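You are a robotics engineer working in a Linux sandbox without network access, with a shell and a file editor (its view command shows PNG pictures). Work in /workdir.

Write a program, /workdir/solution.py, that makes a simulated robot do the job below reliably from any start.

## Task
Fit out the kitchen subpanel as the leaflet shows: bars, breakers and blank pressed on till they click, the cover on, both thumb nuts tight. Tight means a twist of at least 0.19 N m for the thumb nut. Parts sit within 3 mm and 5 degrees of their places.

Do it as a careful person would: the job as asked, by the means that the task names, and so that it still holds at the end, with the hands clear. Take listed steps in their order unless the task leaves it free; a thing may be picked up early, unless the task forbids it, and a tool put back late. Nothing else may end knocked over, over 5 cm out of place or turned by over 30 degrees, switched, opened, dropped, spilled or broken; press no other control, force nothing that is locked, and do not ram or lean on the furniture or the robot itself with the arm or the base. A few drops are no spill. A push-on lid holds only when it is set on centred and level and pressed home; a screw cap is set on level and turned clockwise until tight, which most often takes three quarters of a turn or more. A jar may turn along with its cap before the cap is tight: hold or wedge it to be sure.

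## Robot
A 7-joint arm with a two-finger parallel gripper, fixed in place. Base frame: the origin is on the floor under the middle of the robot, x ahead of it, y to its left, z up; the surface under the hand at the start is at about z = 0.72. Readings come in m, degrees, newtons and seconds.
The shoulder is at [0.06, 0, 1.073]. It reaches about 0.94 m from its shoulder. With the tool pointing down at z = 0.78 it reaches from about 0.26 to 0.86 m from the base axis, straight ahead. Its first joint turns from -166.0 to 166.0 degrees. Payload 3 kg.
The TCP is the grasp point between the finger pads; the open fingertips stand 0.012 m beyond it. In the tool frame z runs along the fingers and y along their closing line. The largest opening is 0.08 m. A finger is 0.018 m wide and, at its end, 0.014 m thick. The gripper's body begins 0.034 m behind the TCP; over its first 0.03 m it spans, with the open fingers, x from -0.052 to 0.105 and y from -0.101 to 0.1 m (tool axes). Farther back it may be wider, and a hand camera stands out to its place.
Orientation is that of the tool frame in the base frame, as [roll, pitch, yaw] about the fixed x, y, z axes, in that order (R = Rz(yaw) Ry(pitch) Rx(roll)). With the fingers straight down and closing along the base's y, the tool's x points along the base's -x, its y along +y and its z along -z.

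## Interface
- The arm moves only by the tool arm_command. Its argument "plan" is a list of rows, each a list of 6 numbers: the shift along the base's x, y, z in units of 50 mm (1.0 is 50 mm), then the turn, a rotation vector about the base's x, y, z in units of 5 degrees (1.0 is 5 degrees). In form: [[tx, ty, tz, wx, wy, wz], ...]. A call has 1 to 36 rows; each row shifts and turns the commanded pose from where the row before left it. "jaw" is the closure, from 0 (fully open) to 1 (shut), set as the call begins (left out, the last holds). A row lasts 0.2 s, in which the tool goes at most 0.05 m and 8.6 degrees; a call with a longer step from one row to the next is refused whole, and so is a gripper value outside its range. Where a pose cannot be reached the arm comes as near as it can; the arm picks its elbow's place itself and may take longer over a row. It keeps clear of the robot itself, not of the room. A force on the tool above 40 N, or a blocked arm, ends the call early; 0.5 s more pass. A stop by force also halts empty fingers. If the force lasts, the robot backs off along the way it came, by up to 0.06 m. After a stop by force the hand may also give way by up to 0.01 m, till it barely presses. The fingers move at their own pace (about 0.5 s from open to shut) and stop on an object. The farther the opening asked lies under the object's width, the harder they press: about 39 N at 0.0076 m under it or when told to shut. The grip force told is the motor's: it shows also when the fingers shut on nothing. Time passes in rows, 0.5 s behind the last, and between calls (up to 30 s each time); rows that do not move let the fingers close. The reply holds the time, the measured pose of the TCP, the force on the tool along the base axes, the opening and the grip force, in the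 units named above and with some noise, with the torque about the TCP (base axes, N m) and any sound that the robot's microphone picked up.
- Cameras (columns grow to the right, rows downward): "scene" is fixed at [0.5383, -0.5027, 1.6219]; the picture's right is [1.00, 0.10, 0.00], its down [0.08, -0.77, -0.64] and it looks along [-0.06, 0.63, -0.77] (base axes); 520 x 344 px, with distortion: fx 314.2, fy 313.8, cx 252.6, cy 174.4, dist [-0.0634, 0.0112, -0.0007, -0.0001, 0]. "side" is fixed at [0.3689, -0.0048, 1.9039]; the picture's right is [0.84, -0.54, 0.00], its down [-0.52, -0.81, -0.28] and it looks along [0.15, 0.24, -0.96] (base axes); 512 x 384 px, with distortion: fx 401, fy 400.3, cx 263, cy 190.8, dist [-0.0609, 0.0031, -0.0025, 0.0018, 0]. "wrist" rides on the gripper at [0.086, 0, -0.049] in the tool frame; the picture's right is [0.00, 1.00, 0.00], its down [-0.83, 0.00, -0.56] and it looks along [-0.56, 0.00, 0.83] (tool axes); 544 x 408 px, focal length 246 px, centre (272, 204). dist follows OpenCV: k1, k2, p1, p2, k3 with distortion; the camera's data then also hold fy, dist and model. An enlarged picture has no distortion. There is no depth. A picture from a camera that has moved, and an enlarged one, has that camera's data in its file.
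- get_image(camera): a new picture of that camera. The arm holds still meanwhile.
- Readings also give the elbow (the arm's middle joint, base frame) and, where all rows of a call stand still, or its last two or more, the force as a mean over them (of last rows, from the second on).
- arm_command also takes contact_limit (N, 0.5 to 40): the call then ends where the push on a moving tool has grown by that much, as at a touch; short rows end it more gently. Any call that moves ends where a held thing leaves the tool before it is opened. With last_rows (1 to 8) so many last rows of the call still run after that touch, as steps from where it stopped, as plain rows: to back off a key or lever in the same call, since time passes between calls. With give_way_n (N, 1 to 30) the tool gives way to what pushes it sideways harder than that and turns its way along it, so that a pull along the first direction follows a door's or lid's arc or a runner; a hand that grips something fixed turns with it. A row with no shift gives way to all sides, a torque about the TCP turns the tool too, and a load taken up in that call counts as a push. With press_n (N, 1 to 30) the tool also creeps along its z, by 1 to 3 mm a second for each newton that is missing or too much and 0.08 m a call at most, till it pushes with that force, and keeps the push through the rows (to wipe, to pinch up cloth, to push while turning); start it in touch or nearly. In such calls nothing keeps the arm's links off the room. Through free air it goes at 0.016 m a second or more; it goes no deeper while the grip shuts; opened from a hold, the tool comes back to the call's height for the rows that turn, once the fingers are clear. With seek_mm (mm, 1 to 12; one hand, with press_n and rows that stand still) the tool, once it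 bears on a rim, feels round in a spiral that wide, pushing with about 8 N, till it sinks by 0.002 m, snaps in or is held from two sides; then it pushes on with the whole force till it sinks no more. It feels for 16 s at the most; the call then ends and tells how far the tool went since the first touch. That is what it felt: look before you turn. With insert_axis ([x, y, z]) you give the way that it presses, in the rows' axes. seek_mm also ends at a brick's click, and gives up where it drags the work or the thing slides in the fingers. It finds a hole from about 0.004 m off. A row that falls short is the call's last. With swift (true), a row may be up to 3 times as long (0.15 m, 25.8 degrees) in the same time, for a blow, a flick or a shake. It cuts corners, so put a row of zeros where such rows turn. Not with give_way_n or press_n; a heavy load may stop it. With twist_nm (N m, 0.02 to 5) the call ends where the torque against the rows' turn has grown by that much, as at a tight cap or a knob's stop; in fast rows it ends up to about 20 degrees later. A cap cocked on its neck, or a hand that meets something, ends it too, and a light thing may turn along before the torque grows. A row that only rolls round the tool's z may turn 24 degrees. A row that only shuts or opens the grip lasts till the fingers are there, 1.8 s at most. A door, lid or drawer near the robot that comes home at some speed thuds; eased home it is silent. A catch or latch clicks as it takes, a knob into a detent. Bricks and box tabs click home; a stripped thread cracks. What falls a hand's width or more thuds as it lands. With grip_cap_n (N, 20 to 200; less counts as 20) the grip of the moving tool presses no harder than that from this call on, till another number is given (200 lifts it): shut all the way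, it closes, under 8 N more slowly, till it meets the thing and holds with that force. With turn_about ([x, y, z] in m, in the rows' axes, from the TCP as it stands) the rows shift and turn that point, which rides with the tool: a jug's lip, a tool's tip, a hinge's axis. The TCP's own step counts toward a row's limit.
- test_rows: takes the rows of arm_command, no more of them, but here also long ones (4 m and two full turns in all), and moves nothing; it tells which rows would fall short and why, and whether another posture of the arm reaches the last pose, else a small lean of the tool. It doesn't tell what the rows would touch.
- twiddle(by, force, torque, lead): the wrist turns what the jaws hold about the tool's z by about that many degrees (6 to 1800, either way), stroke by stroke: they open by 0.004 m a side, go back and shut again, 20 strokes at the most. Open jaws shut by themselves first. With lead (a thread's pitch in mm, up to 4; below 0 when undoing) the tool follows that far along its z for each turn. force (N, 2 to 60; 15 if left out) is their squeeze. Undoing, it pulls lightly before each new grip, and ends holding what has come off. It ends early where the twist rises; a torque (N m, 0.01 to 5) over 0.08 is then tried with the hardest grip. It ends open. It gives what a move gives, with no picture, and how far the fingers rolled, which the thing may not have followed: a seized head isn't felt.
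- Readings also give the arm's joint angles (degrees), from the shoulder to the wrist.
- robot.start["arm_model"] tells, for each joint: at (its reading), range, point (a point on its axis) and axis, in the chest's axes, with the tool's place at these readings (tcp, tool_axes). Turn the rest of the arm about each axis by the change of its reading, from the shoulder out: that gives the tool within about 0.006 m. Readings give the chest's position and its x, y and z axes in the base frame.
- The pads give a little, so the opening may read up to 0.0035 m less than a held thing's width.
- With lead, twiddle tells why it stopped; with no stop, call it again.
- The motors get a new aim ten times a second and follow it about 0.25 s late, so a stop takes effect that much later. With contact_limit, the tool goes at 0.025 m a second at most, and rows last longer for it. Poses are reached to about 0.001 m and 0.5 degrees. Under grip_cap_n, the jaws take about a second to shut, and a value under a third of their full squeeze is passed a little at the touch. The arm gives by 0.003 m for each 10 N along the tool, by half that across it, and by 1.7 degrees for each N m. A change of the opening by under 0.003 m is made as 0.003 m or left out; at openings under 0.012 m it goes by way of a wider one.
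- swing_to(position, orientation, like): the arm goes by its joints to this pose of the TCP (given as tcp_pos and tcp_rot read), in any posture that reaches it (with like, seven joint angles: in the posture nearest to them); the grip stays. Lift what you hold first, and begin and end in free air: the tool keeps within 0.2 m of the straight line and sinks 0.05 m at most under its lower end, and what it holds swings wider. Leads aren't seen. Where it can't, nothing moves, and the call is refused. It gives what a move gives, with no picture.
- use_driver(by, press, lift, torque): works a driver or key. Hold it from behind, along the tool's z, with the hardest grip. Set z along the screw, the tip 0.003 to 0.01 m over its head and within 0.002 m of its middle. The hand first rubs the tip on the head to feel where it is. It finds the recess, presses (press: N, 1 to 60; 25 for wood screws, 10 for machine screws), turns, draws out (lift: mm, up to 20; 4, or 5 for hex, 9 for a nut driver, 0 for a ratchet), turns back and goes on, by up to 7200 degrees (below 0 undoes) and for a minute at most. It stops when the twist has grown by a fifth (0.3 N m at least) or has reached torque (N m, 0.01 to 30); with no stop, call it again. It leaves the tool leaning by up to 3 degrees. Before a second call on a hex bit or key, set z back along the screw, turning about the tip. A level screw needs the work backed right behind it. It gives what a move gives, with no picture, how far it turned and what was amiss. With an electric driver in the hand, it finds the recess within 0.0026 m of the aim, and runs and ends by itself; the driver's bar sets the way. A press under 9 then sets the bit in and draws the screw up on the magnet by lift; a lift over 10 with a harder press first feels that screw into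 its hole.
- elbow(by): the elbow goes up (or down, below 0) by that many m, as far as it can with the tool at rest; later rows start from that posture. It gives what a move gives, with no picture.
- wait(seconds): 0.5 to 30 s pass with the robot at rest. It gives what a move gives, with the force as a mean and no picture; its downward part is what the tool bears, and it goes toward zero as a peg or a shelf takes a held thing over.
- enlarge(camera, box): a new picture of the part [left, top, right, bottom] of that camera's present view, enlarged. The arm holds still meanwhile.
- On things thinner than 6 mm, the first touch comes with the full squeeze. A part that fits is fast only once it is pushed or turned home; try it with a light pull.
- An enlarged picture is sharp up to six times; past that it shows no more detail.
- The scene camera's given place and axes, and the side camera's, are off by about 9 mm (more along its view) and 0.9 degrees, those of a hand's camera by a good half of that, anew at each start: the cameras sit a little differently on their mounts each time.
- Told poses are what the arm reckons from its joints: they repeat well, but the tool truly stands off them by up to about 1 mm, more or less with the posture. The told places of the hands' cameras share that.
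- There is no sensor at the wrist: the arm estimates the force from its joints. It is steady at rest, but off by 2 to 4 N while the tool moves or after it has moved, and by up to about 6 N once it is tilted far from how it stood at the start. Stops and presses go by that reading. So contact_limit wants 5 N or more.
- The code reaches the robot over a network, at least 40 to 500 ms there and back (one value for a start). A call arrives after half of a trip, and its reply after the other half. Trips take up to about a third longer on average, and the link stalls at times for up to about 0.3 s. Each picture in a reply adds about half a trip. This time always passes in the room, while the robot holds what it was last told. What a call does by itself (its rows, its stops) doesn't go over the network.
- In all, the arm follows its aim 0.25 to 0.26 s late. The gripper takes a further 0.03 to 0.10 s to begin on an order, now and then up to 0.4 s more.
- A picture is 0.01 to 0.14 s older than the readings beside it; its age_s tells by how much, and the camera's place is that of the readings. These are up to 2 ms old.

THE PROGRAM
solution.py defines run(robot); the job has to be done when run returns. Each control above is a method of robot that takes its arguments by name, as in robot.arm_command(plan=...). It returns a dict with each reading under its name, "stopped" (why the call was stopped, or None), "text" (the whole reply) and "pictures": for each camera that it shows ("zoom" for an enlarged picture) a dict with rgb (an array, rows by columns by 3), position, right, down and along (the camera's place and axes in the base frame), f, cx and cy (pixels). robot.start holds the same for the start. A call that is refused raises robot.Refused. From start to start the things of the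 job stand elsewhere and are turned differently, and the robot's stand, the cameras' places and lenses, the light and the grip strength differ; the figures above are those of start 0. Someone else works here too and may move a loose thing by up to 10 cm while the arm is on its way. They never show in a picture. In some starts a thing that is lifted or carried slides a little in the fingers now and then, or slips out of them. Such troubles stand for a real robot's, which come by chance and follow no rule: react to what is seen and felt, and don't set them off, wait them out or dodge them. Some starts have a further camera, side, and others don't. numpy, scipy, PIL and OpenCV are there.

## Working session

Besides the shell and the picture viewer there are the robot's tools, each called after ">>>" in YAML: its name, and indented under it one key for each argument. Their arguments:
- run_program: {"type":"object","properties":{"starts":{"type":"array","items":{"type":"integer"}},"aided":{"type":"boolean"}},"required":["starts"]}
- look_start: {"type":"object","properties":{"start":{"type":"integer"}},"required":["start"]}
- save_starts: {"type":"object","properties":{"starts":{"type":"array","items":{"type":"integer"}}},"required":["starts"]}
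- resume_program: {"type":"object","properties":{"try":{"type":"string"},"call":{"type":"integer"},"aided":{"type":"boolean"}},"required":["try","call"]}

Start 0 reads:
t: 0.0
tcp_pos: [0.3662, 0.4234, 1.0747]
tcp_rot: [-179.9, 0.0, -180.0]
wrist_force: [0.0, 0.0, 0.0]
wrist_torque: [0.0, 0.0, 0.0]
finger_gap: 0.08
grip_force: 0.0
joint angles: [53.8, -4.3, 0.3, 123.1, -0.1, 61.3, 54.2]
elbow: [0.094, 0.0469, 1.3941]
chest position: [-0.0001, -0.0001, 1.0729]
chest axes: [[1.0, -0.0002, 0.0], [0.0002, 1.0, 0.0], [0.0, 0.0, 1.0]]
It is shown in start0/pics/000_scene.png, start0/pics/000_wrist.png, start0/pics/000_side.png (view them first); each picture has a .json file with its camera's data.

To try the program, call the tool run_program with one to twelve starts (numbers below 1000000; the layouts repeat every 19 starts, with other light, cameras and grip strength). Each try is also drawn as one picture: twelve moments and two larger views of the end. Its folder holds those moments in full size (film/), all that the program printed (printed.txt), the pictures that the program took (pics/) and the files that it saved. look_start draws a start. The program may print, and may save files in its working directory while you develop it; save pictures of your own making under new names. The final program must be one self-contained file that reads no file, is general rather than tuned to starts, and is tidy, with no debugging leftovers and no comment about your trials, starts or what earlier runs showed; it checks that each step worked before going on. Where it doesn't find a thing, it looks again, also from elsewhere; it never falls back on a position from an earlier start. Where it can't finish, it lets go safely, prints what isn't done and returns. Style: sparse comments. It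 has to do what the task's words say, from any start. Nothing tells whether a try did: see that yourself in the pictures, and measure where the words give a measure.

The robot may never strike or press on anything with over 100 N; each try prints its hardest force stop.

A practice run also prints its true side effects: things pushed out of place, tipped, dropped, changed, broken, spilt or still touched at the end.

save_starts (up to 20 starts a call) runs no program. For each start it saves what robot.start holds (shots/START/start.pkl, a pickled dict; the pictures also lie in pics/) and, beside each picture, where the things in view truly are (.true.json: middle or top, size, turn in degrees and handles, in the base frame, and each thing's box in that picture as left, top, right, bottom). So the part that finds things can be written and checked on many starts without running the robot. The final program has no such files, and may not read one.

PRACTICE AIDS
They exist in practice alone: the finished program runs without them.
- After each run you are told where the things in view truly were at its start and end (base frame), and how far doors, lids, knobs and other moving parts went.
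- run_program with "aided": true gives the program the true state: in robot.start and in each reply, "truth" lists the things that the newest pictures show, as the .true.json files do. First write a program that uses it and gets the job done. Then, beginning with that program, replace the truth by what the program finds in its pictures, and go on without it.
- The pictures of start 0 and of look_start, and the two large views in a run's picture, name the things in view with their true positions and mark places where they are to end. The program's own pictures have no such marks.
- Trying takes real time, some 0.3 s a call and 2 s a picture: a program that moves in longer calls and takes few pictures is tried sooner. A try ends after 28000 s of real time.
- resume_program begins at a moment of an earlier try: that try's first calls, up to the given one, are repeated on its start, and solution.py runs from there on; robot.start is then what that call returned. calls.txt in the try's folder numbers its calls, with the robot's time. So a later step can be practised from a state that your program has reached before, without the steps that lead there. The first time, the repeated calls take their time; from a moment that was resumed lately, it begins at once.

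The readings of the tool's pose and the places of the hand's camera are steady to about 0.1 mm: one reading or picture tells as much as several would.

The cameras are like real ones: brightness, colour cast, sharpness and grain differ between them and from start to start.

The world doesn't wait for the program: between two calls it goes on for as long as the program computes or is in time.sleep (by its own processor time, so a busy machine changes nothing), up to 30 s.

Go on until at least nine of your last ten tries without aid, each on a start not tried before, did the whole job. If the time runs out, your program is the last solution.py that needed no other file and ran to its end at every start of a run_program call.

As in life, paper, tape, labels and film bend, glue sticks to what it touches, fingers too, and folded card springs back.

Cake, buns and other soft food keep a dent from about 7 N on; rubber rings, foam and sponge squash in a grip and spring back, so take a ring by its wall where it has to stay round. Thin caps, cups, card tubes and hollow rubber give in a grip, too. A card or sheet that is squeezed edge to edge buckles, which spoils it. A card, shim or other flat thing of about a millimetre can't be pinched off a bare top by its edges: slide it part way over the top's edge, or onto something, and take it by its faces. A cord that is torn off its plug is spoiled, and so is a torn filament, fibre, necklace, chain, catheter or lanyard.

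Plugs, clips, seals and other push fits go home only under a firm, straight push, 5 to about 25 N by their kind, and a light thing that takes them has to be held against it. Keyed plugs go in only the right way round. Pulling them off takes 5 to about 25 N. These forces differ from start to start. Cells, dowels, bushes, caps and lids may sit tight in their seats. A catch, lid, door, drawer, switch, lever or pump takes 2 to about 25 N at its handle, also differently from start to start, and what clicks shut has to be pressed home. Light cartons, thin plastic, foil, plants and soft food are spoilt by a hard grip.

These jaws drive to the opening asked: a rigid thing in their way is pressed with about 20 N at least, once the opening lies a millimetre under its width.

```bash
cd /workdir; ls -laR . | head -50; cat start0/pics/*.json; nproc; free -g; python3 -c "import cv2, scipy, numpy; print(cv2.__version__, scipy.__version__, numpy.__version__)"; pip list 2>/dev/null | head -80
```

```text
.:
total 16
drwxr-xr-x  4 agent agent 4096 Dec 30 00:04 .
drwxr-xr-x 22 root  root  4096 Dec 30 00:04 ..
drwxr-xr-x  2 agent agent 4096 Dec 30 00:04 pics
drwxr-xr-x  3 agent agent 4096 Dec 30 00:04 start0

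./pics:
total 8
drwxr-xr-x 2 agent agent 4096 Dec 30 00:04 .
drwxr-xr-x 4 agent agent 4096 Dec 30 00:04 ..

./start0:
total 12
drwxr-xr-x 3 agent agent 4096 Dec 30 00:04 .
drwxr-xr-x 4 agent agent 4096 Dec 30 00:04 ..
drwxr-xr-x 2 agent agent 4096 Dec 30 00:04 pics

./start0/pics:
total 960
drwxr-xr-x 2 agent agent   4096 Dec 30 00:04 .
drwxr-xr-x 3 agent agent   4096 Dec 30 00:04 ..
-rw-r--r-- 1 agent agent    277 Jan  1  1970 000_scene.json
-rw-r--r-- 1 agent agent 314003 Jan  1  1970 000_scene.png
-rw-r--r-- 1 agent agent    277 Jan  1  1970 000_side.json
-rw-r--r-- 1 agent agent 299831 Jan  1  1970 000_side.png
-rw-r--r-- 1 agent agent    195 Jan  1  1970 000_wrist.json
-rw-r--r-- 1 agent agent 341965 Jan  1  1970 000_wrist.png
{"position": [0.5383, -0.5027, 1.6219], "right": [0.9951, 0.0992, 0.0], "down": [0.0765, -0.7678, -0.6361], "along": [-0.0631, 0.6329, -0.7716], "f": 314.2, "cx": 252.6, "cy": 174.4, "fy": 313.8, "dist": [-0.0634, 0.0112, -0.0007, -0.0001, 0], "model": "radial", "age_s": 0.07}{"position": [0.3689, -0.0048, 1.9039], "right": [0.8433, -0.5375, 0.0], "down": [-0.5159, -0.8095, -0.2803], "along": [0.1507, 0.2364, -0.9599], "f": 401.0, "cx": 263.0, "cy": 190.8, "fy": 400.3, "dist": [-0.0609, 0.0031, -0.0025, 0.0018, 0], "model": "radial", "age_s": 0.07}{"position": [0.2805, 0.4237, 1.122], "right": [0.0012, 1.0, -0.0016], "down": [0.8279, -0.0001, 0.5609], "along": [0.5609, -0.002, -0.8279], "f": 245.7, "cx": 272.0, "cy": 204.0, "age_s": 0.045}2
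               total        used        free      shared  buff/cache   available
Mem:               3           0           3           0           0           3
Swap:              0           0           0
4.12.0 1.16.1 2.3.5
```

View /workdir/start0/pics/000_scene.png

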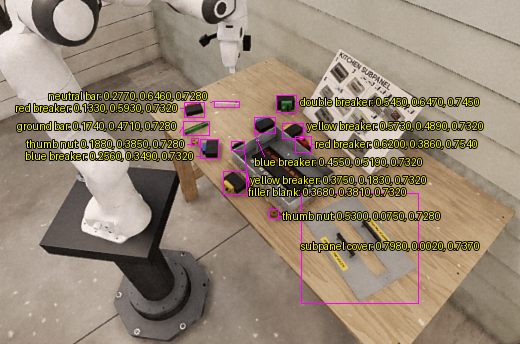

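View /workdir/start0/pics/000_wrist.png

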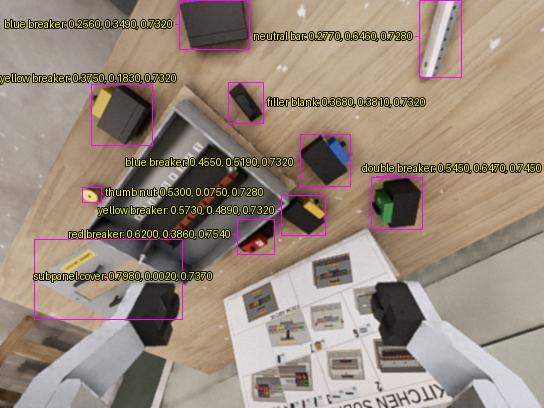

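View /workdir/start0/pics/000_side.png

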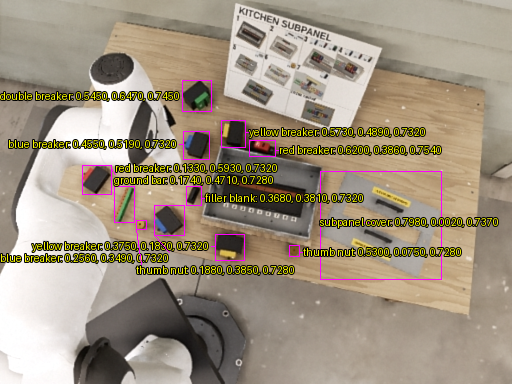

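>>> save_starts:
  starts: [0,1,2,3,4,5,6,7,8,9,10,11,12,13,14,15,16,17,18]

```text
shots/0: start.pkl, pics/000_scene.true.json, pics/000_wrist.true.json, pics/000_side.true.json
shots/1: start.pkl, pics/000_scene.true.json, pics/000_wrist.true.json, pics/000_side.true.json
shots/2: start.pkl, pics/000_scene.true.json, pics/000_wrist.true.json, pics/000_side.true.json
shots/3: start.pkl, pics/000_scene.true.json, pics/000_wrist.true.json, pics/000_side.true.json
shots/4: start.pkl, pics/000_scene.true.json, pics/000_wrist.true.json, pics/000_side.true.json
shots/5: start.pkl, pics/000_scene.true.json, pics/000_wrist.true.json, pics/000_side.true.json
shots/6: start.pkl, pics/000_scene.true.json, pics/000_wrist.true.json, pics/000_side.true.json
shots/7: start.pkl, pics/000_scene.true.json, pics/000_wrist.true.json, pics/000_side.true.json
shots/8: start.pkl, pics/000_scene.true.json, pics/000_wrist.true.json, pics/000_side.true.json
shots/9: start.pkl, pics/000_scene.true.json, pics/000_wrist.true.json, pics/000_side.true.json
shots/10: start.pkl, pics/000_scene.true.json, pics/000_wrist.true.json, pics/000_side.true.json
shots/11: start.pkl, pics/000_scene.true.json, pics/000_wrist.true.json, pics/000_side.true.json
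shots/12: start.pkl, pics/000_scene.true.json, pics/000_wrist.true.json, pics/000_side.true.json
shots/13: start.pkl, pics/000_scene.true.json, pics/000_wrist.true.json, pics/000_side.true.json
shots/14: start.pkl, pics/000_scene.true.json, pics/000_wrist.true.json, pics/000_side.true.json
shots/15: start.pkl, pics/000_scene.true.json, pics/000_wrist.true.json, pics/000_side.true.json
shots/16: start.pkl, pics/000_scene.true.json, pics/000_wrist.true.json, pics/000_side.true.json
shots/17: start.pkl, pics/000_scene.true.json, pics/000_wrist.true.json, pics/000_side.true.json
shots/18: start.pkl, pics/000_scene.true.json, pics/000_wrist.true.json, pics/000_side.true.json
```

>>> look_start:
  start: 1

```text
t: 0.0
tcp_pos: [0.4787, -0.1778, 1.0819]
tcp_rot: [-180.0, -0.1, -180.0]
wrist_force: [0.0, 0.0, 0.0]
wrist_torque: [0.0, 0.0, 0.0]
finger_gap: 0.0799
grip_force: 0.1
joint angles: [3.9, -18.1, -25.2, 134.6, -8.6, 62.2, -16.1]
elbow: [0.0352, -0.0372, 1.397]
chest position: [-0.0001, 0.0002, 1.0731]
chest axes: [[1.0, 0.0, 0.0], [0.0, 1.0, 0.0], [0.0, 0.0, 1.0]]
pictures: runs/002_start1/pics/000_scene.png, runs/002_start1/pics/000_wrist.png, runs/002_start1/pics/000_side.png
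```

```bash
cd /workdir; ls shots/0 shots/0/pics; cat shots/0/pics/000_side.true.json; python3 -c "
import pickle
d=pickle.load(open('shots/0/start.pkl','rb'))
for k,v in d.items():
    if k!='pictures': print(k,v)
for k,v in d['pictures'].items():
    print(k,{a:(b if a!='rgb' else b.shape) for a,b in v.items()})
"
```

```text
shots/0:
pics
start.pkl

shots/0/pics:
000_scene.json
000_scene.png
000_scene.true.json
000_side.json
000_side.png
000_side.true.json
000_wrist.json
000_wrist.png
000_wrist.true.json
{"time_s": 0.0, "things": [{"name": "subpanel cover", "centre": [0.798, 0.002, 0.737], "size": [0.31, 0.22, 0.035], "yaw": -57.0, "tilt": 0, "foot_top_z": [0.72, 0.755], "box": [320, 171, 441, 279]}, {"name": "neutral bar", "centre": [0.277, 0.646, 0.728], "size": [0.11, 0.016, 0.021], "yaw": -178.0, "tilt": 99, "foot_top_z": [0.718, 0.737]}, {"name": "ground bar", "centre": [0.174, 0.471, 0.728], "size": [0.11, 0.016, 0.021], "yaw": -140.0, "tilt": 99, "foot_top_z": [0.718, 0.737], "box": [114, 186, 134, 222]}, {"name": "double breaker", "centre": [0.545, 0.647, 0.745], "size": [0.051, 0.076, 0.069], "yaw": -55.0, "tilt": 90, "foot_top_z": [0.72, 0.771], "box": [182, 80, 211, 111]}, {"name": "red breaker", "centre": [0.62, 0.386, 0.754], "size": [0.025, 0.076, 0.069], "yaw": 37.0, "tilt": 0, "foot_top_z": [0.72, 0.789], "box": [249, 140, 275, 156]}, {"name": "blue breaker", "centre": [0.455, 0.519, 0.732], "size": [0.025, 0.076, 0.069], "yaw": 157.0, "tilt": 90, "foot_top_z": [0.72, 0.745], "box": [183, 131, 209, 159]}, {"name": "yellow breaker", "centre": [0.375, 0.183, 0.732], "size": [0.025, 0.076, 0.069], "yaw": -106.0, "tilt": 90, "foot_top_z": [0.72, 0.745], "box": [215, 234, 244, 260]}, {"name": "yellow breaker", "centre": [0.573, 0.489, 0.732], "size": [0.025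, 0.076, 0.069], "yaw": 165.0, "tilt": 90, "foot_top_z": [0.72, 0.745], "box": [221, 120, 245, 147]}, {"name": "red breaker", "centre": [0.133, 0.593, 0.732], "size": [0.025, 0.076, 0.069], "yaw": 142.0, "tilt": 90, "foot_top_z": [0.72, 0.745], "box": [82, 165, 111, 194]}, {"name": "blue breaker", "centre": [0.256, 0.349, 0.732], "size": [0.025, 0.076, 0.069], "yaw": -147.0, "tilt": 90, "foot_top_z": [0.72, 0.745], "box": [154, 205, 184, 235]}, {"name": "thumb nut", "centre": [0.188, 0.385, 0.728], "size": [0.027, 0.027, 0.016], "yaw": 110.0, "tilt": 0, "foot_top_z": [0.72, 0.736], "box": [136, 220, 146, 229]}, {"name": "thumb nut", "centre": [0.53, 0.075, 0.728], "size": [0.027, 0.027, 0.016], "yaw": -146.0, "tilt": 0, "foot_top_z": [0.72, 0.736], "box": [289, 245, 299, 256]}, {"name": "filler blank", "centre": [0.368, 0.381, 0.732], "size": [0.024, 0.056, 0.024], "yaw": 126.0, "tilt": 0, "foot_top_z": [0.72, 0.743], "box": [186, 186, 201, 205]}]}stopped None
text t: 0.0
tcp_pos: [0.3662, 0.4234, 1.0747]
tcp_rot: [-179.9, 0.0, -180.0]
wrist_force: [0.0, 0.0, 0.0]
wrist_torque: [0.0, 0.0, 0.0]
finger_gap: 0.08
grip_force: 0.0
joint angles: [53.8, -4.3, 0.3, 123.1, -0.1, 61.3, 54.2]
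elbow: [0.094, 0.0469, 1.3941]
chest position: [-0.0001, -0.0001, 1.0729]
chest axes: [[1.0, -0.0002, 0.0], [0.0002, 1.0, 0.0], [0.0, 0.0, 1.0]]
t 0.0
tcp_pos [0.3662, 0.4234, 1.0747]
tcp_rot [-179.9, 0.0, -180.0]
wrist_force [0.0, 0.0, 0.0]
wrist_torque [0.0, 0.0, 0.0]
finger_gap 0.08
grip_force 0.0
joint angles [53.8, -4.3, 0.3, 123.1, -0.1, 61.3, 54.2]
elbow [0.094, 0.0469, 1.3941]
chest position [-0.0001, -0.0001, 1.0729]
chest axes [[1.0, -0.0002, 0.0], [0.0002, 1.0, 0.0], [0.0, 0.0, 1.0]]
arm_model {'at': [53.83, -4.32, 0.32, 123.1, -0.06, 61.26, 54.2], 'range': [[-164.0, 164.0], [-99.0, 99.0], [-164.0, 164.0], [6.0, 174.0], [-164.0, 164.0], [-33.0, 179.0], [-209.0, 119.0]], 'point': [[0.06, 0.0, 0.0], [0.06, 0.0, 0.0], [0.046, -0.0192, 0.3151], [0.0941, 0.0475, 0.3213], [0.3146, 0.3524, 0.2087], [0.3146, 0.3524, 0.2087], [0.3661, 0.4236, 0.1017]], 'axis': [[0.0, 0.0, 1.0], [-0.8072, 0.5902, 0.0], [-0.0444, -0.0608, 0.9972], [-0.8105, 0.5857, -0.0004], [0.5135, 0.7103, -0.4815], [-0.8108, 0.5853, -0.0013], [0.0006, -0.0014, -1.0]], 'slides': [False, False, False, False, False, False, False], 'tcp': [0.3662, 0.4235, 0.0017], 'tool_axes': [[-1.0, 0.0004, -0.0006], [0.0004, 1.0, -0.0014], [0.0006, -0.0014, -1.0]]}
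scene {'position': array([ 0.5383, -0.5027,  1.6219]), 'right': array([0.9951, 0.0992, 0.    ]), 'down': array([ 0.0765, -0.7678, -0.6361]), 'along': array([-0.0631,  0.6329, -0.7716]), 'f': 314.2, 'cx': 252.6, 'cy': 174.4, 'fy': 313.8, 'dist': array([-0.0634,  0.0112, -0.0007, -0.0001,  0.    ]), 'model': 'radial', 'age_s': 0.07, 'rgb': (344, 520, 3)}
wrist {'position': array([0.2805, 0.4237, 1.122 ]), 'right': array([ 0.0012,  1.    , -0.0016]), 'down': array([ 8.279e-01, -1.000e-04,  5.609e-01]), 'along': array([ 0.5609, -0.002 , -0.8279]), 'f': 245.7, 'cx': 272.0, 'cy': 204.0, 'age_s': 0.045, 'rgb': (408, 544, 3)}
side {'position': array([ 0.3689, -0.0048,  1.9039]), 'right': array([ 0.8433, -0.5375,  0.    ]), 'down': array([-0.5159, -0.8095, -0.2803]), 'along': array([ 0.1507,  0.2364, -0.9599]), 'f': 401.0, 'cx': 263.0, 'cy': 190.8, 'fy': 400.3, 'dist': array([-0.0609,  0.0031, -0.0025,  0.0018,  0.    ]), 'model': 'radial', 'age_s': 0.07, 'rgb': (384, 512, 3)}
```

View /workdir/runs/002_start1/pics/000_side.png

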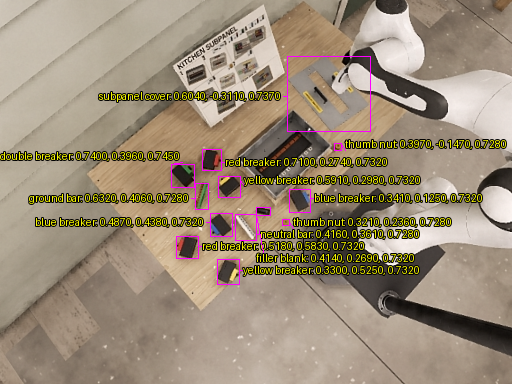

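```bash
cd /workdir; cat > solution.py <<'E'
import numpy as np
def run(robot):
    print(robot.start.get('truth'))
    print([m for m in dir(robot) if not m.startswith('_')])
    r=robot.enlarge(camera='side', box=[220,0,390,128])
    print(r['text']); print({k:{a:(b if a!='rgb' else b.shape) for a,b in v.items()} for k,v in r['pictures'].items()})
    robot.enlarge(camera='side', box=[225,5,310,69])
    robot.enlarge(camera='side', box=[295,25,380,89])
    robot.enlarge(camera='side', box=[225,55,310,119])
    robot.enlarge(camera='side', box=[285,70,370,134])
    robot.enlarge(camera='side', box=[195,140,330,241])
    robot.enlarge(camera='wrist', box=[210,220,460,408])
E
python3 - <<'E'
import json,glob,pickle
for s in range(19):
    d=pickle.load(open(f'/workdir/shots/{s}/start.pkl','rb'))
    seen={}
    for c in ['side','scene','wrist']:
        for t in json.load(open(f'/workdir/shots/{s}/pics/000_{c}.true.json'))['things']:
            seen[(t['name'],tuple(t['centre']))]=t
    print('== start',s,d['tcp_pos'],d['tcp_rot'],len(seen), d['chest position'])
    for k,t in sorted(seen.items()):
        print('  ',t['name'],t['centre'],t['yaw'],t['tilt'],t['foot_top_z'], t['size'] if s<2 else '', {a:b for a,b in t.items() if a not in('name','centre','yaw','tilt','foot_top_z','size','box')} or '')
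E
```

```text
== start 0 [0.3662, 0.4234, 1.0747] [-179.9, 0.0, -180.0] 13 [-0.0001, -0.0001, 1.0729]
   blue breaker [0.256, 0.349, 0.732] -147.0 90 [0.72, 0.745] [0.025, 0.076, 0.069] 
   blue breaker [0.455, 0.519, 0.732] 157.0 90 [0.72, 0.745] [0.025, 0.076, 0.069] 
   double breaker [0.545, 0.647, 0.745] -55.0 90 [0.72, 0.771] [0.051, 0.076, 0.069] 
   filler blank [0.368, 0.381, 0.732] 126.0 0 [0.72, 0.743] [0.024, 0.056, 0.024] 
   ground bar [0.174, 0.471, 0.728] -140.0 99 [0.718, 0.737] [0.11, 0.016, 0.021] 
   neutral bar [0.277, 0.646, 0.728] -178.0 99 [0.718, 0.737] [0.11, 0.016, 0.021] 
   red breaker [0.133, 0.593, 0.732] 142.0 90 [0.72, 0.745] [0.025, 0.076, 0.069] 
   red breaker [0.62, 0.386, 0.754] 37.0 0 [0.72, 0.789] [0.025, 0.076, 0.069] 
   subpanel cover [0.798, 0.002, 0.737] -57.0 0 [0.72, 0.755] [0.31, 0.22, 0.035] 
   thumb nut [0.188, 0.385, 0.728] 110.0 0 [0.72, 0.736] [0.027, 0.027, 0.016] 
   thumb nut [0.53, 0.075, 0.728] -146.0 0 [0.72, 0.736] [0.027, 0.027, 0.016] 
   yellow breaker [0.375, 0.183, 0.732] -106.0 90 [0.72, 0.745] [0.025, 0.076, 0.069] 
   yellow breaker [0.573, 0.489, 0.732] 165.0 90 [0.72, 0.745] [0.025, 0.076, 0.069] 
== start 1 [0.4787, -0.1778, 1.0819] [-180.0, -0.1, -180.0] 13 [-0.0001, 0.0002, 1.0731]
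   blue breaker [0.341, 0.125, 0.732] -82.0 90 [0.72, 0.745] [0.025, 0.076, 0.069] 
   blue breaker [0.487, 0.438, 0.732] 112.0 90 [0.72, 0.745] [0.025, 0.076, 0.069] 
   double breaker [0.74, 0.396, 0.745] -64.0 90 [0.72, 0.771] [0.051, 0.076, 0.069] 
   filler blank [0.414, 0.269, 0.732] 125.0 0 [0.72, 0.743] [0.024, 0.056, 0.024] 
   ground bar [0.632, 0.406, 0.728] 122.0 99 [0.718, 0.737] [0.11, 0.016, 0.021] 
   neutral bar [0.416, 0.361, 0.728] -6.0 99 [0.718, 0.737] [0.11, 0.016, 0.021] 
   red breaker [0.518, 0.583, 0.732] 58.0 90 [0.72, 0.745] [0.025, 0.076, 0.069] 
   red breaker [0.71, 0.274, 0.732] -117.0 90 [0.72, 0.745] [0.025, 0.076, 0.069] 
   subpanel cover [0.604, -0.311, 0.737] -8.0 0 [0.72, 0.755] [0.31, 0.22, 0.035] 
   thumb nut [0.321, 0.236, 0.728] -142.0 0 [0.72, 0.736] [0.027, 0.027, 0.016] 
   thumb nut [0.397, -0.147, 0.728] -41.0 0 [0.72, 0.736] [0.027, 0.027, 0.016] 
   yellow breaker [0.33, 0.525, 0.732] -132.0 90 [0.72, 0.745] [0.025, 0.076, 0.069] 
   yellow breaker [0.591, 0.298, 0.732] 23.0 90 [0.72, 0.745] [0.025, 0.076, 0.069] 
== start 2 [0.335, 0.4385, 1.0545] [-180.0, 0.0, 180.0] 13 [-0.0, -0.0, 1.0729]
   blue breaker [0.35, 0.434, 0.732] -76.0 90 [0.72, 0.745]  
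   blue breaker [0.487, 0.473, 0.732] 179.0 90 [0.72, 0.745]  
   double breaker [0.612, 0.403, 0.745] 110.0 90 [0.72, 0.771]  
   filler blank [0.606, 0.639, 0.732] 143.0 0 [0.72, 0.743]  
   ground bar [0.457, 0.679, 0.728] 113.0 99 [0.718, 0.737]  
   neutral bar [0.635, 0.335, 0.728] 158.0 99 [0.718, 0.737]  
   red breaker [0.346, 0.3, 0.732] -175.0 90 [0.72, 0.745]  
   red breaker [0.621, 0.514, 0.732] -18.0 90 [0.72, 0.745]  
   subpanel cover [0.599, -0.238, 0.737] 52.0 0 [0.72, 0.755]  
   thumb nut [0.489, 0.373, 0.728] -180.0 0 [0.72, 0.736]  
   thumb nut [0.685, 0.235, 0.728] 105.0 0 [0.72, 0.736]  
   yellow breaker [0.336, 0.166, 0.732] 84.0 90 [0.72, 0.745]  
   yellow breaker [0.368, 0.541, 0.732] 38.0 90 [0.72, 0.745]  
== start 3 [0.2548, -0.2943, 1.0544] [-179.9, 0.0, -180.0] 13 [0.0, 0.0001, 1.0729]
   blue breaker [0.647, 0.142, 0.732] 107.0 90 [0.72, 0.745]  
   blue breaker [0.779, 0.038, 0.732] 116.0 90 [0.72, 0.745]  
   double breaker [0.673, -0.361, 0.745] -117.0 90 [0.72, 0.771]  
   filler blank [0.625, -0.283, 0.732] 56.0 0 [0.72, 0.743]  
   ground bar [0.683, -0.074, 0.728] -23.0 99 [0.718, 0.737]  
   neutral bar [0.556, 0.013, 0.728] -86.0 99 [0.718, 0.737]  
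   red breaker [0.411, -0.132, 0.754] 136.0 0 [0.72, 0.789]  
   red breaker [0.581, -0.115, 0.732] -1.0 90 [0.72, 0.745]  
   subpanel cover [0.158, -0.606, 0.737] 53.0 0 [0.72, 0.755]  
   thumb nut [0.198, -0.282, 0.728] 151.0 0 [0.72, 0.736]  
   thumb nut [0.465, -0.009, 0.728] -49.0 0 [0.72, 0.736]  
   yellow breaker [0.554, -0.218, 0.754] 35.0 0 [0.72, 0.789]  
   yellow breaker [0.879, -0.138, 0.732] -91.0 90 [0.72, 0.745]  
== start 4 [0.3417, 0.443, 1.0425] [-179.9, -0.1, 179.9] 13 [0.0, -0.0001, 1.0732]
   blue breaker [0.619, 0.455, 0.732] -104.0 90 [0.72, 0.745]  
   blue breaker [0.788, 0.221, 0.732] 33.0 90 [0.72, 0.745]  
   double breaker [0.731, 0.363, 0.754] -94.0 0 [0.72, 0.789]  
   filler blank [0.476, 0.606, 0.732] -103.0 0 [0.72, 0.743]  
   ground bar [0.766, 0.443, 0.728] 0.0 99 [0.718, 0.737]  
   neutral bar [0.656, 0.597, 0.728] 25.0 99 [0.718, 0.737]  
   red breaker [0.417, 0.331, 0.732] -158.0 90 [0.72, 0.745]  
   red breaker [0.638, 0.336, 0.732] 116.0 90 [0.72, 0.745]  
   subpanel cover [0.661, -0.213, 0.737] 8.0 0 [0.72, 0.755]  
   thumb nut [0.453, 0.235, 0.728] 147.0 0 [0.72, 0.736]  
   thumb nut [0.457, -0.029, 0.728] 167.0 0 [0.72, 0.736]  
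   yellow breaker [0.451, 0.479, 0.732] -9.0 90 [0.72, 0.745]  
   yellow breaker [0.522, 0.412, 0.732] -128.0 90 [0.72, 0.745]  
== start 5 [0.236, 0.5065, 1.0797] [-180.0, 0.0, 180.0] 13 [0.0002, -0.0, 1.073]
   blue breaker [0.198, 0.272, 0.732] -56.0 90 [0.72, 0.745]  
   blue breaker [0.337, 0.791, 0.732] 53.0 90 [0.72, 0.745]  
   double breaker [0.152, 0.738, 0.745] -76.0 90 [0.72, 0.771]  
   filler blank [0.481, 0.518, 0.732] 119.0 0 [0.72, 0.743]  
   ground bar [-0.022, 0.49, 0.728] -45.0 99 [0.718, 0.737]  
   neutral bar [-0.001, 0.564, 0.728] -63.0 99 [0.718, 0.737]  
   red breaker [0.083, 0.62, 0.732] 133.0 90 [0.72, 0.745]  
   red breaker [0.276, 0.606, 0.732] -32.0 90 [0.72, 0.745]  
   subpanel cover [0.781, 0.167, 0.737] 137.0 0 [0.72, 0.755]  
   thumb nut [0.205, 0.389, 0.728] 162.0 0 [0.72, 0.736]  
   thumb nut [0.347, 0.194, 0.728] -26.0 0 [0.72, 0.736]  
   yellow breaker [0.114, 0.439, 0.732] -56.0 90 [0.72, 0.745]  
   yellow breaker [0.225, 0.508, 0.732] -90.0 90 [0.72, 0.745]  
== start 6 [0.1737, 0.4753, 1.0211] [180.0, 0.0, 180.0] 13 [0.0, -0.0001, 1.0732]
   blue breaker [0.293, 0.333, 0.732] 177.0 90 [0.72, 0.745]  
   blue breaker [0.385, 0.66, 0.732] -157.0 90 [0.72, 0.745]  
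   double breaker [0.421, 0.539, 0.745] 178.0 90 [0.72, 0.771]  
   filler blank [0.418, 0.795, 0.732] 139.0 0 [0.72, 0.743]  
   ground bar [0.26, 0.54, 0.728] 99.0 99 [0.718, 0.737]  
   neutral bar [0.218, 0.635, 0.728] -127.0 99 [0.718, 0.737]  
   red breaker [0.115, 0.544, 0.732] 30.0 90 [0.72, 0.745]  
   red breaker [0.593, 0.471, 0.732] 30.0 90 [0.72, 0.745]  
   subpanel cover [0.883, 0.058, 0.737] 81.0 0 [0.72, 0.755]  
   thumb nut [0.361, 0.434, 0.728] -122.0 0 [0.72, 0.736]  
   thumb nut [0.413, 0.159, 0.728] -144.0 0 [0.72, 0.736]  
   yellow breaker [0.199, 0.4, 0.732] 59.0 90 [0.72, 0.745]  
   yellow breaker [0.39, 0.387, 0.754] -52.0 0 [0.72, 0.789]  
== start 7 [0.4698, 0.203, 1.0832] [-180.0, 0.0, 179.9] 13 [-0.0001, -0.0003, 1.0729]
   blue breaker [0.31, 0.532, 0.732] 133.0 90 [0.72, 0.745]  
   blue breaker [0.457, 0.404, 0.732] 161.0 90 [0.72, 0.745]  
   double breaker [0.352, 0.654, 0.745] 44.0 90 [0.72, 0.771]  
   filler blank [0.483, 0.618, 0.732] 22.0 0 [0.72, 0.743]  
   ground bar [0.161, 0.487, 0.728] -56.0 99 [0.718, 0.737]  
   neutral bar [0.198, 0.527, 0.728] -47.0 99 [0.718, 0.737]  
   red breaker [0.117, 0.405, 0.732] -166.0 90 [0.72, 0.745]  
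   red breaker [0.254, 0.277, 0.732] -78.0 90 [0.72, 0.745]  
   subpanel cover [0.814, -0.093, 0.737] 35.0 0 [0.72, 0.755]  
   thumb nut [0.418, 0.322, 0.728] 139.0 0 [0.72, 0.736]  
   thumb nut [0.655, 0.038, 0.728] 120.0 0 [0.72, 0.736]  
   yellow breaker [0.342, 0.368, 0.732] 70.0 90 [0.72, 0.745]  
   yellow breaker [0.418, 0.479, 0.732] -58.0 90 [0.72, 0.745]  
== start 8 [0.1079, 0.4898, 1.0675] [-180.0, 0.0, -179.9] 13 [-0.0001, -0.0001, 1.073]
   blue breaker [0.081, 0.424, 0.732] -131.0 90 [0.72, 0.745]  
   blue breaker [0.256, 0.428, 0.732] 51.0 90 [0.72, 0.745]  
   double breaker [0.327, 0.501, 0.745] 74.0 90 [0.72, 0.771]  
   filler blank [0.148, 0.728, 0.732] -130.0 0 [0.72, 0.743]  
   ground bar [0.207, 0.564, 0.728] 70.0 99 [0.718, 0.737]  
   neutral bar [0.294, 0.776, 0.728] 11.0 99 [0.718, 0.737]  
   red breaker [0.264, 0.295, 0.732] -24.0 90 [0.72, 0.745]  
   red breaker [0.559, 0.493, 0.732] 27.0 90 [0.72, 0.745]  
   subpanel cover [0.769, 0.061, 0.737] 27.0 0 [0.72, 0.755]  
   thumb nut [0.184, 0.38, 0.728] -76.0 0 [0.72, 0.736]  
   thumb nut [0.655, 0.346, 0.728] 7.0 0 [0.72, 0.736]  
   yellow breaker [0.056, 0.627, 0.732] -23.0 90 [0.72, 0.745]  
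   yellow breaker [0.345, 0.631, 0.732] -169.0 90 [0.72, 0.745]  
== start 9 [0.3959, 0.3956, 1.0111] [180.0, 0.0, 179.9] 13 [0.0001, 0.0001, 1.073]
   blue breaker [0.317, 0.388, 0.754] -41.0 0 [0.72, 0.789]  
   blue breaker [0.534, 0.684, 0.732] 144.0 90 [0.72, 0.745]  
   double breaker [0.554, 0.524, 0.745] -57.0 90 [0.72, 0.771]  
   filler blank [0.389, 0.715, 0.732] 136.0 0 [0.72, 0.743]  
   ground bar [0.307, 0.49, 0.728] 71.0 99 [0.718, 0.737]  
   neutral bar [0.233, 0.43, 0.728] -41.0 99 [0.718, 0.737]  
   red breaker [0.306, 0.635, 0.732] -143.0 90 [0.72, 0.745]  
   red breaker [0.417, 0.576, 0.732] -20.0 90 [0.72, 0.745]  
   subpanel cover [0.909, 0.026, 0.737] 122.0 0 [0.72, 0.755]  
   thumb nut [0.43, 0.209, 0.728] 118.0 0 [0.72, 0.736]  
   thumb nut [0.562, 0.113, 0.728] 138.0 0 [0.72, 0.736]  
   yellow breaker [0.398, 0.355, 0.732] -162.0 90 [0.72, 0.745]  
   yellow breaker [0.461, 0.443, 0.732] -101.0 90 [0.72, 0.745]  
== start 10 [0.2189, 0.4819, 1.0432] [-180.0, 0.0, -180.0] 13 [0.0, -0.0001, 1.0731]
   blue breaker [0.17, 0.403, 0.732] 161.0 90 [0.72, 0.745]  
   blue breaker [0.199, 0.506, 0.732] 160.0 90 [0.72, 0.745]  
   double breaker [0.506, 0.515, 0.745] 78.0 90 [0.72, 0.771]  
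   filler blank [0.216, 0.626, 0.732] 93.0 0 [0.72, 0.743]  
   ground bar [0.05, 0.539, 0.73] 34.0 0 [0.72, 0.741]  
   neutral bar [-0.062, 0.589, 0.728] -166.0 99 [0.718, 0.737]  
   red breaker [0.114, 0.445, 0.754] -41.0 0 [0.72, 0.789]  
   red breaker [0.291, 0.501, 0.754] -61.0 0 [0.72, 0.789]  
   subpanel cover [0.678, 0.116, 0.737] -141.0 0 [0.72, 0.755]  
   thumb nut [0.255, 0.231, 0.728] 11.0 0 [0.72, 0.736]  
   thumb nut [0.363, 0.175, 0.728] 123.0 0 [0.72, 0.736]  
   yellow breaker [0.087, 0.718, 0.732] -80.0 90 [0.72, 0.745]  
   yellow breaker [0.332, 0.675, 0.732] 38.0 90 [0.72, 0.745]  
== start 11 [0.0884, 0.4884, 1.0629] [-180.0, 0.0, 179.9] 13 [0.0001, -0.0002, 1.0729]
   blue breaker [-0.078, 0.618, 0.732] 172.0 90 [0.72, 0.745]  
   blue breaker [0.127, 0.566, 0.732] 151.0 90 [0.72, 0.745]  
   double breaker [0.435, 0.536, 0.745] -109.0 90 [0.72, 0.771]  
   filler blank [0.316, 0.82, 0.732] -130.0 0 [0.72, 0.743]  
   ground bar [0.04, 0.645, 0.728] -68.0 99 [0.718, 0.737]  
   neutral bar [0.257, 0.717, 0.73] 49.0 0 [0.72, 0.741]  
   red breaker [0.094, 0.74, 0.732] -28.0 90 [0.72, 0.745]  
   red breaker [0.307, 0.617, 0.732] -55.0 90 [0.72, 0.745]  
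   subpanel cover [0.777, 0.106, 0.737] 102.0 0 [0.72, 0.755]  
   thumb nut [0.089, 0.486, 0.728] -150.0 0 [0.72, 0.736]  
   thumb nut [0.22, 0.289, 0.728] -61.0 0 [0.72, 0.736]  
   yellow breaker [0.0, 0.514, 0.732] -12.0 90 [0.72, 0.745]  
   yellow breaker [0.201, 0.473, 0.732] -17.0 90 [0.72, 0.745]  
== start 12 [0.4106, 0.2308, 1.0709] [-180.0, 0.0, -180.0] 13 [0.0, 0.0001, 1.0731]
   blue breaker [0.135, 0.584, 0.732] 75.0 90 [0.72, 0.745]  
   blue breaker [0.215, 0.473, 0.732] -25.0 90 [0.72, 0.745]  
   double breaker [0.343, 0.513, 0.745] 139.0 90 [0.72, 0.771]  
   filler blank [0.425, 0.755, 0.732] -155.0 0 [0.72, 0.743]  
   ground bar [0.248, 0.613, 0.728] -48.0 99 [0.718, 0.737]  
   neutral bar [0.445, 0.632, 0.728] 83.0 99 [0.718, 0.737]  
   red breaker [0.009, 0.622, 0.732] -126.0 90 [0.72, 0.745]  
   red breaker [0.547, 0.489, 0.732] 72.0 90 [0.72, 0.745]  
   subpanel cover [0.747, 0.124, 0.737] 128.0 0 [0.72, 0.755]  
   thumb nut [0.277, 0.298, 0.728] 139.0 0 [0.72, 0.736]  
   thumb nut [0.397, 0.181, 0.728] -16.0 0 [0.72, 0.736]  
   yellow breaker [0.173, 0.752, 0.732] -108.0 90 [0.72, 0.745]  
   yellow breaker [0.204, 0.384, 0.732] 150.0 90 [0.72, 0.745]  
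== start 13 [0.5331, 0.0247, 1.0528] [180.0, 0.1, 180.0] 13 [0.0, -0.0002, 1.073]
   blue breaker [0.154, 0.581, 0.732] 167.0 90 [0.72, 0.745]  
   blue breaker [0.216, 0.317, 0.732] 145.0 90 [0.72, 0.745]  
   double breaker [0.405, 0.576, 0.745] 145.0 90 [0.72, 0.771]  
   filler blank [0.097, 0.659, 0.732] -116.0 0 [0.72, 0.743]  
   ground bar [0.231, 0.517, 0.728] 78.0 99 [0.718, 0.737]  
   neutral bar [0.3, 0.696, 0.728] 46.0 99 [0.718, 0.737]  
   red breaker [0.116, 0.438, 0.732] -142.0 90 [0.72, 0.745]  
   red breaker [0.474, 0.485, 0.732] -75.0 90 [0.72, 0.745]  
   subpanel cover [0.773, 0.028, 0.737] -155.0 0 [0.72, 0.755]  
   thumb nut [0.291, 0.363, 0.728] 78.0 0 [0.72, 0.736]  
   thumb nut [0.346, 0.156, 0.728] 140.0 0 [0.72, 0.736]  
   yellow breaker [0.287, 0.223, 0.732] 64.0 90 [0.72, 0.745]  
   yellow breaker [0.566, 0.374, 0.754] -122.0 0 [0.72, 0.789]  
== start 14 [0.4983, -0.132, 1.0942] [180.0, 0.0, 180.0] 13 [0.0001, -0.0001, 1.073]
   blue breaker [0.458, 0.007, 0.732] 119.0 90 [0.72, 0.745]  
   blue breaker [0.73, -0.263, 0.732] 136.0 90 [0.72, 0.745]  
   double breaker [0.402, -0.11, 0.745] -21.0 90 [0.72, 0.771]  
   filler blank [0.596, 0.02, 0.732] -52.0 0 [0.72, 0.743]  
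   ground bar [0.589, 0.094, 0.728] -135.0 99 [0.718, 0.737]  
   neutral bar [0.891, -0.021, 0.728] 164.0 99 [0.718, 0.737]  
   red breaker [0.705, 0.147, 0.732] 169.0 90 [0.72, 0.745]  
   red breaker [0.819, 0.096, 0.732] -157.0 90 [0.72, 0.745]  
   subpanel cover [0.202, -0.522, 0.737] -168.0 0 [0.72, 0.755]  
   thumb nut [0.275, -0.248, 0.728] -99.0 0 [0.72, 0.736]  
   thumb nut [0.547, -0.08, 0.728] -144.0 0 [0.72, 0.736]  
   yellow breaker [0.668, -0.109, 0.732] 15.0 90 [0.72, 0.745]  
   yellow breaker [0.737, -0.007, 0.732] 48.0 90 [0.72, 0.745]  
== start 15 [0.3424, 0.4426, 1.0564] [-180.0, 0.0, 179.9] 13 [0.0001, -0.0001, 1.073]
   blue breaker [0.321, 0.405, 0.732] -157.0 90 [0.72, 0.745]  
   blue breaker [0.485, 0.315, 0.732] 112.0 90 [0.72, 0.745]  
   double breaker [0.764, 0.244, 0.745] 23.0 90 [0.72, 0.771]  
   filler blank [0.617, 0.389, 0.732] -146.0 0 [0.72, 0.743]  
   ground bar [0.405, 0.474, 0.728] 97.0 99 [0.718, 0.737]  
   neutral bar [0.507, 0.554, 0.728] -102.0 99 [0.718, 0.737]  
   red breaker [0.646, 0.303, 0.732] -85.0 90 [0.72, 0.745]  
   red breaker [0.689, 0.507, 0.732] -43.0 90 [0.72, 0.745]  
   subpanel cover [0.509, -0.239, 0.737] -165.0 0 [0.72, 0.755]  
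   thumb nut [0.374, 0.239, 0.728] 72.0 0 [0.72, 0.736]  
   thumb nut [0.385, 0.129, 0.728] -74.0 0 [0.72, 0.736]  
   yellow breaker [0.416, 0.611, 0.732] 168.0 90 [0.72, 0.745]  
   yellow breaker [0.473, 0.425, 0.732] 4.0 90 [0.72, 0.745]  
== start 16 [0.0851, 0.527, 1.0184] [-180.0, 0.0, 180.0] 13 [-0.0001, -0.0002, 1.073]
   blue breaker [-0.025, 0.465, 0.732] -126.0 90 [0.72, 0.745]  
   blue breaker [0.056, 0.534, 0.732] -85.0 90 [0.72, 0.745]  
   double breaker [0.307, 0.784, 0.745] 61.0 90 [0.72, 0.771]  
   filler blank [0.022, 0.728, 0.732] -78.0 0 [0.72, 0.743]  
   ground bar [0.136, 0.823, 0.728] 50.0 99 [0.718, 0.737]  
   neutral bar [0.21, 0.692, 0.728] 114.0 99 [0.718, 0.737]  
   red breaker [-0.082, 0.634, 0.732] 178.0 90 [0.72, 0.745]  
   red breaker [0.365, 0.643, 0.732] 141.0 90 [0.72, 0.745]  
   subpanel cover [0.586, 0.213, 0.737] 40.0 0 [0.72, 0.755]  
   thumb nut [0.207, 0.318, 0.728] -35.0 0 [0.72, 0.736]  
   thumb nut [0.333, 0.173, 0.728] -70.0 0 [0.72, 0.736]  
   yellow breaker [0.1, 0.389, 0.732] -8.0 90 [0.72, 0.745]  
   yellow breaker [0.116, 0.637, 0.732] 30.0 90 [0.72, 0.745]  
== start 17 [0.3766, -0.0626, 1.0746] [180.0, 0.0, 180.0] 13 [-0.0, -0.0001, 1.0731]
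   blue breaker [0.36, 0.061, 0.732] 3.0 90 [0.72, 0.745]  
   blue breaker [0.716, 0.141, 0.732] 169.0 90 [0.72, 0.745]  
   double breaker [0.845, 0.147, 0.745] 5.0 90 [0.72, 0.771]  
   filler blank [0.526, 0.178, 0.732] -134.0 0 [0.72, 0.743]  
   ground bar [0.539, 0.44, 0.728] 108.0 99 [0.718, 0.737]  
   neutral bar [0.404, 0.213, 0.728] 62.0 99 [0.718, 0.737]  
   red breaker [0.393, 0.347, 0.732] -40.0 90 [0.72, 0.745]  
   red breaker [0.636, 0.327, 0.732] 147.0 90 [0.72, 0.745]  
   subpanel cover [0.494, -0.428, 0.737] 78.0 0 [0.72, 0.755]  
   thumb nut [0.335, 0.166, 0.728] -101.0 0 [0.72, 0.736]  
   thumb nut [0.368, -0.109, 0.728] 64.0 0 [0.72, 0.736]  
   yellow breaker [0.383, 0.461, 0.732] -100.0 90 [0.72, 0.745]  
   yellow breaker [0.638, 0.159, 0.732] -102.0 90 [0.72, 0.745]  
== start 18 [0.3742, 0.4166, 1.011] [180.0, 0.0, 179.9] 13 [-0.0001, -0.0001, 1.0728]
   blue breaker [0.333, 0.072, 0.732] -143.0 90 [0.72, 0.745]  
   blue breaker [0.699, 0.161, 0.732] -148.0 90 [0.72, 0.745]  
   double breaker [0.479, 0.529, 0.745] 104.0 90 [0.72, 0.771]  
   filler blank [0.654, 0.34, 0.732] -45.0 0 [0.72, 0.743]  
   ground bar [0.403, 0.404, 0.728] 0.0 99 [0.718, 0.737]  
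   neutral bar [0.662, 0.521, 0.728] 151.0 99 [0.718, 0.737]  
   red breaker [0.395, 0.319, 0.732] 127.0 90 [0.72, 0.745]  
   red breaker [0.529, 0.275, 0.732] -102.0 90 [0.72, 0.745]  
   subpanel cover [0.64, -0.371, 0.737] -97.0 0 [0.72, 0.755]  
   thumb nut [0.306, 0.176, 0.728] -48.0 0 [0.72, 0.736]  
   thumb nut [0.338, -0.113, 0.728] -100.0 0 [0.72, 0.736]  
   yellow breaker [0.378, 0.199, 0.732] 161.0 90 [0.72, 0.745]  
   yellow breaker [0.678, -0.037, 0.732] 159.0 90 [0.72, 0.745]  
```

>>> run_program:
  starts: [0]
  aided: true

```text
start 0: the program ran to its end; ended at 1 s after 7 calls; force stops 0; side effects: none; picture: runs/003_start0/film.png
truly, at the start (base frame, m): subpanel cover middle [0.798, 0.002, 0.737], turned -57.0 degrees; neutral bar middle [0.277, 0.646, 0.728], turned -178.0 degrees; ground bar middle [0.174, 0.471, 0.728], turned -140.0 degrees; double breaker middle [0.545, 0.647, 0.745], turned -55.0 degrees; red breaker middle [0.62, 0.386, 0.754], turned 37.0 degrees; blue breaker middle [0.455, 0.519, 0.732], turned 157.0 degrees; yellow breaker middle [0.375, 0.183, 0.732], turned -106.0 degrees; yellow breaker middle [0.573, 0.489, 0.732], turned 165.0 degrees; red breaker middle [0.133, 0.593, 0.732], turned 142.0 degrees; blue breaker middle [0.256, 0.349, 0.732], turned -147.0 degrees; thumb nut middle [0.188, 0.385, 0.728], turned 110.0 degrees; thumb nut middle [0.53, 0.075, 0.728], turned -146.0 degrees; filler blank middle [0.368, 0.381, 0.732], turned 126.0 degrees
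truly, at the end (base frame, m): subpanel cover middle [0.798, 0.002, 0.737], turned -57.0 degrees; neutral bar middle [0.277, 0.646, 0.728], turned -178.0 degrees; ground bar middle [0.174, 0.471, 0.728], turned -140.0 degrees; double breaker middle [0.545, 0.647, 0.745], turned -55.0 degrees; red breaker middle [0.62, 0.386, 0.754], turned 37.0 degrees; blue breaker middle [0.455, 0.519, 0.732], turned 157.0 degrees; yellow breaker middle [0.375, 0.183, 0.732], turned -106.0 degrees; yellow breaker middle [0.573, 0.489, 0.732], turned 165.0 degrees; red breaker middle [0.133, 0.593, 0.732], turned 142.0 degrees; blue breaker middle [0.256, 0.349, 0.732], turned -147.0 degrees; thumb nut middle [0.188, 0.385, 0.728], turned 110.0 degrees; thumb nut middle [0.53, 0.075, 0.728], turned -146.0 degrees; filler blank middle [0.368, 0.381, 0.732], turned 126.0 degrees
[{'name': 'subpanel cover', 'centre': [0.798, 0.002, 0.737], 'size': [0.31, 0.22, 0.035], 'yaw': -57.0, 'tilt': 0, 'foot_top_z': [0.72, 0.755]}, {'name': 'neutral bar', 'centre': [0.277, 0.646, 0.728], 'size': [0.11, 0.016, 0.021], 'yaw': -178.0, 'tilt': 99, 'foot_top_z': [0.718, 0.737]}, {'name': 'ground bar', 'centre': [0.174, 0.471, 0.728], 'size': [0.11, 0.016, 0.021], 'yaw': -140.0, 'tilt': 99, 'foot_top_z': [0.718, 0.737]}, {'name': 'double breaker', 'centre': [0.545, 0.647, 0.745], 'size': [0.051, 0.076, 0.069], 'yaw': -55.0, 'tilt': 90, 'foot_top_z': [0.72, 0.771]}, {'name': 'red breaker', 'centre': [0.62, 0.386, 0.754], 'size': [0.025, 0.076, 0.069], 'yaw': 37.0, 'tilt': 0, 'foot_top_z': [0.72, 0.789]}, {'name': 'blue breaker', 'centre': [0.455, 0.519, 0.732], 'size': [0.025, 0.076, 0.069], 'yaw': 157.0, 'tilt': 90, 'foot_top_z': [0.72, 0.745]}, {'name': 'yellow breaker', 'centre': [0.375, 0.183, 0.732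], 'size': [0.025, 0.076, 0.069], 'yaw': -106.0, 'tilt': 90, 'foot_top_z': [0.72, 0.745]}, {'name': 'yellow breaker', 'centre': [0.573, 0.489, 0.732], 'size': [0.025, 0.076, 0.069], 'yaw': 165.0, 'tilt': 90, 'foot_top_z': [0.72, 0.745]}, {'name': 'red breaker', 'centre': [0.133, 0.593, 0.732], 'size': [0.025, 0.076, 0.069], 'yaw': 142.0, 'tilt': 90, 'foot_top_z': [0.72, 0.745]}, {'name': 'blue breaker', 'centre': [0.256, 0.349, 0.732], 'size': [0.025, 0.076, 0.069], 'yaw': -147.0, 'tilt': 90, 'foot_top_z': [0.72, 0.745]}, {'name': 'thumb nut', 'centre': [0.188, 0.385, 0.728], 'size': [0.027, 0.027, 0.016], 'yaw': 110.0, 'tilt': 0, 'foot_top_z': [0.72, 0.736]}, {'name': 'thumb nut', 'centre': [0.53, 0.075, 0.728], 'size': [0.027, 0.027, 0.016], 'yaw': -146.0, 'tilt': 0, 'foot_top_z': [0.72, 0.736]}, {'name': 'filler blank', 'centre': [0.368, 0.381, 0.732], 'size': [0.024, 0.056, 0.024], 'yaw': 126.0, 'tilt': 0, 'foot_top_z': [0.72, 0.743]}]
['Refused', 'start']
2.93 times; it has an f, cx and cy of its own
{'zoom': {'position': array([ 0.3689, -0.0048,  1.9039]), 'right': array([ 0.8433, -0.5375,  0.    ]), 'down': array([-0.5159, -0.8095, -0.2803]), 'along': array([ 0.1507,  0.2364, -0.9599]), 'f': 1174.6, 'cx': 131.1, 'cy': 568.1, 'age_s': 0.084, 'rgb': (384, 512, 3)}}
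```

```bash
cd /workdir; ls -R runs/003_start0; cat runs/003_start0/calls.txt
```

```text
runs/003_start0:
calls.txt
film
film.png
pics
printed.txt
solution.py

runs/003_start0/film:
00_0s.png
01_0s.png
02_0s.png
03_0s.png
04_0s.png
05_0s.png
06_1s.png
07_1s.png
08_1s.png
09_1s.png
10_1s.png
11_1s.png

runs/003_start0/pics:
000_scene.json
000_scene.png
000_side.json
000_side.png
000_wrist.json
000_wrist.png
001_zoom.json
001_zoom.png
002_zoom.json
002_zoom.png
003_zoom.json
003_zoom.png
004_zoom.json
004_zoom.png
005_zoom.json
005_zoom.png
006_zoom.json
006_zoom.png
007_zoom.json
007_zoom.png
1 0.1 s enlarge
2 0.2 s enlarge
3 0.4 s enlarge
4 0.6 s enlarge
5 0.8 s enlarge
6 0.9 s enlarge
7 1.1 s enlarge
```

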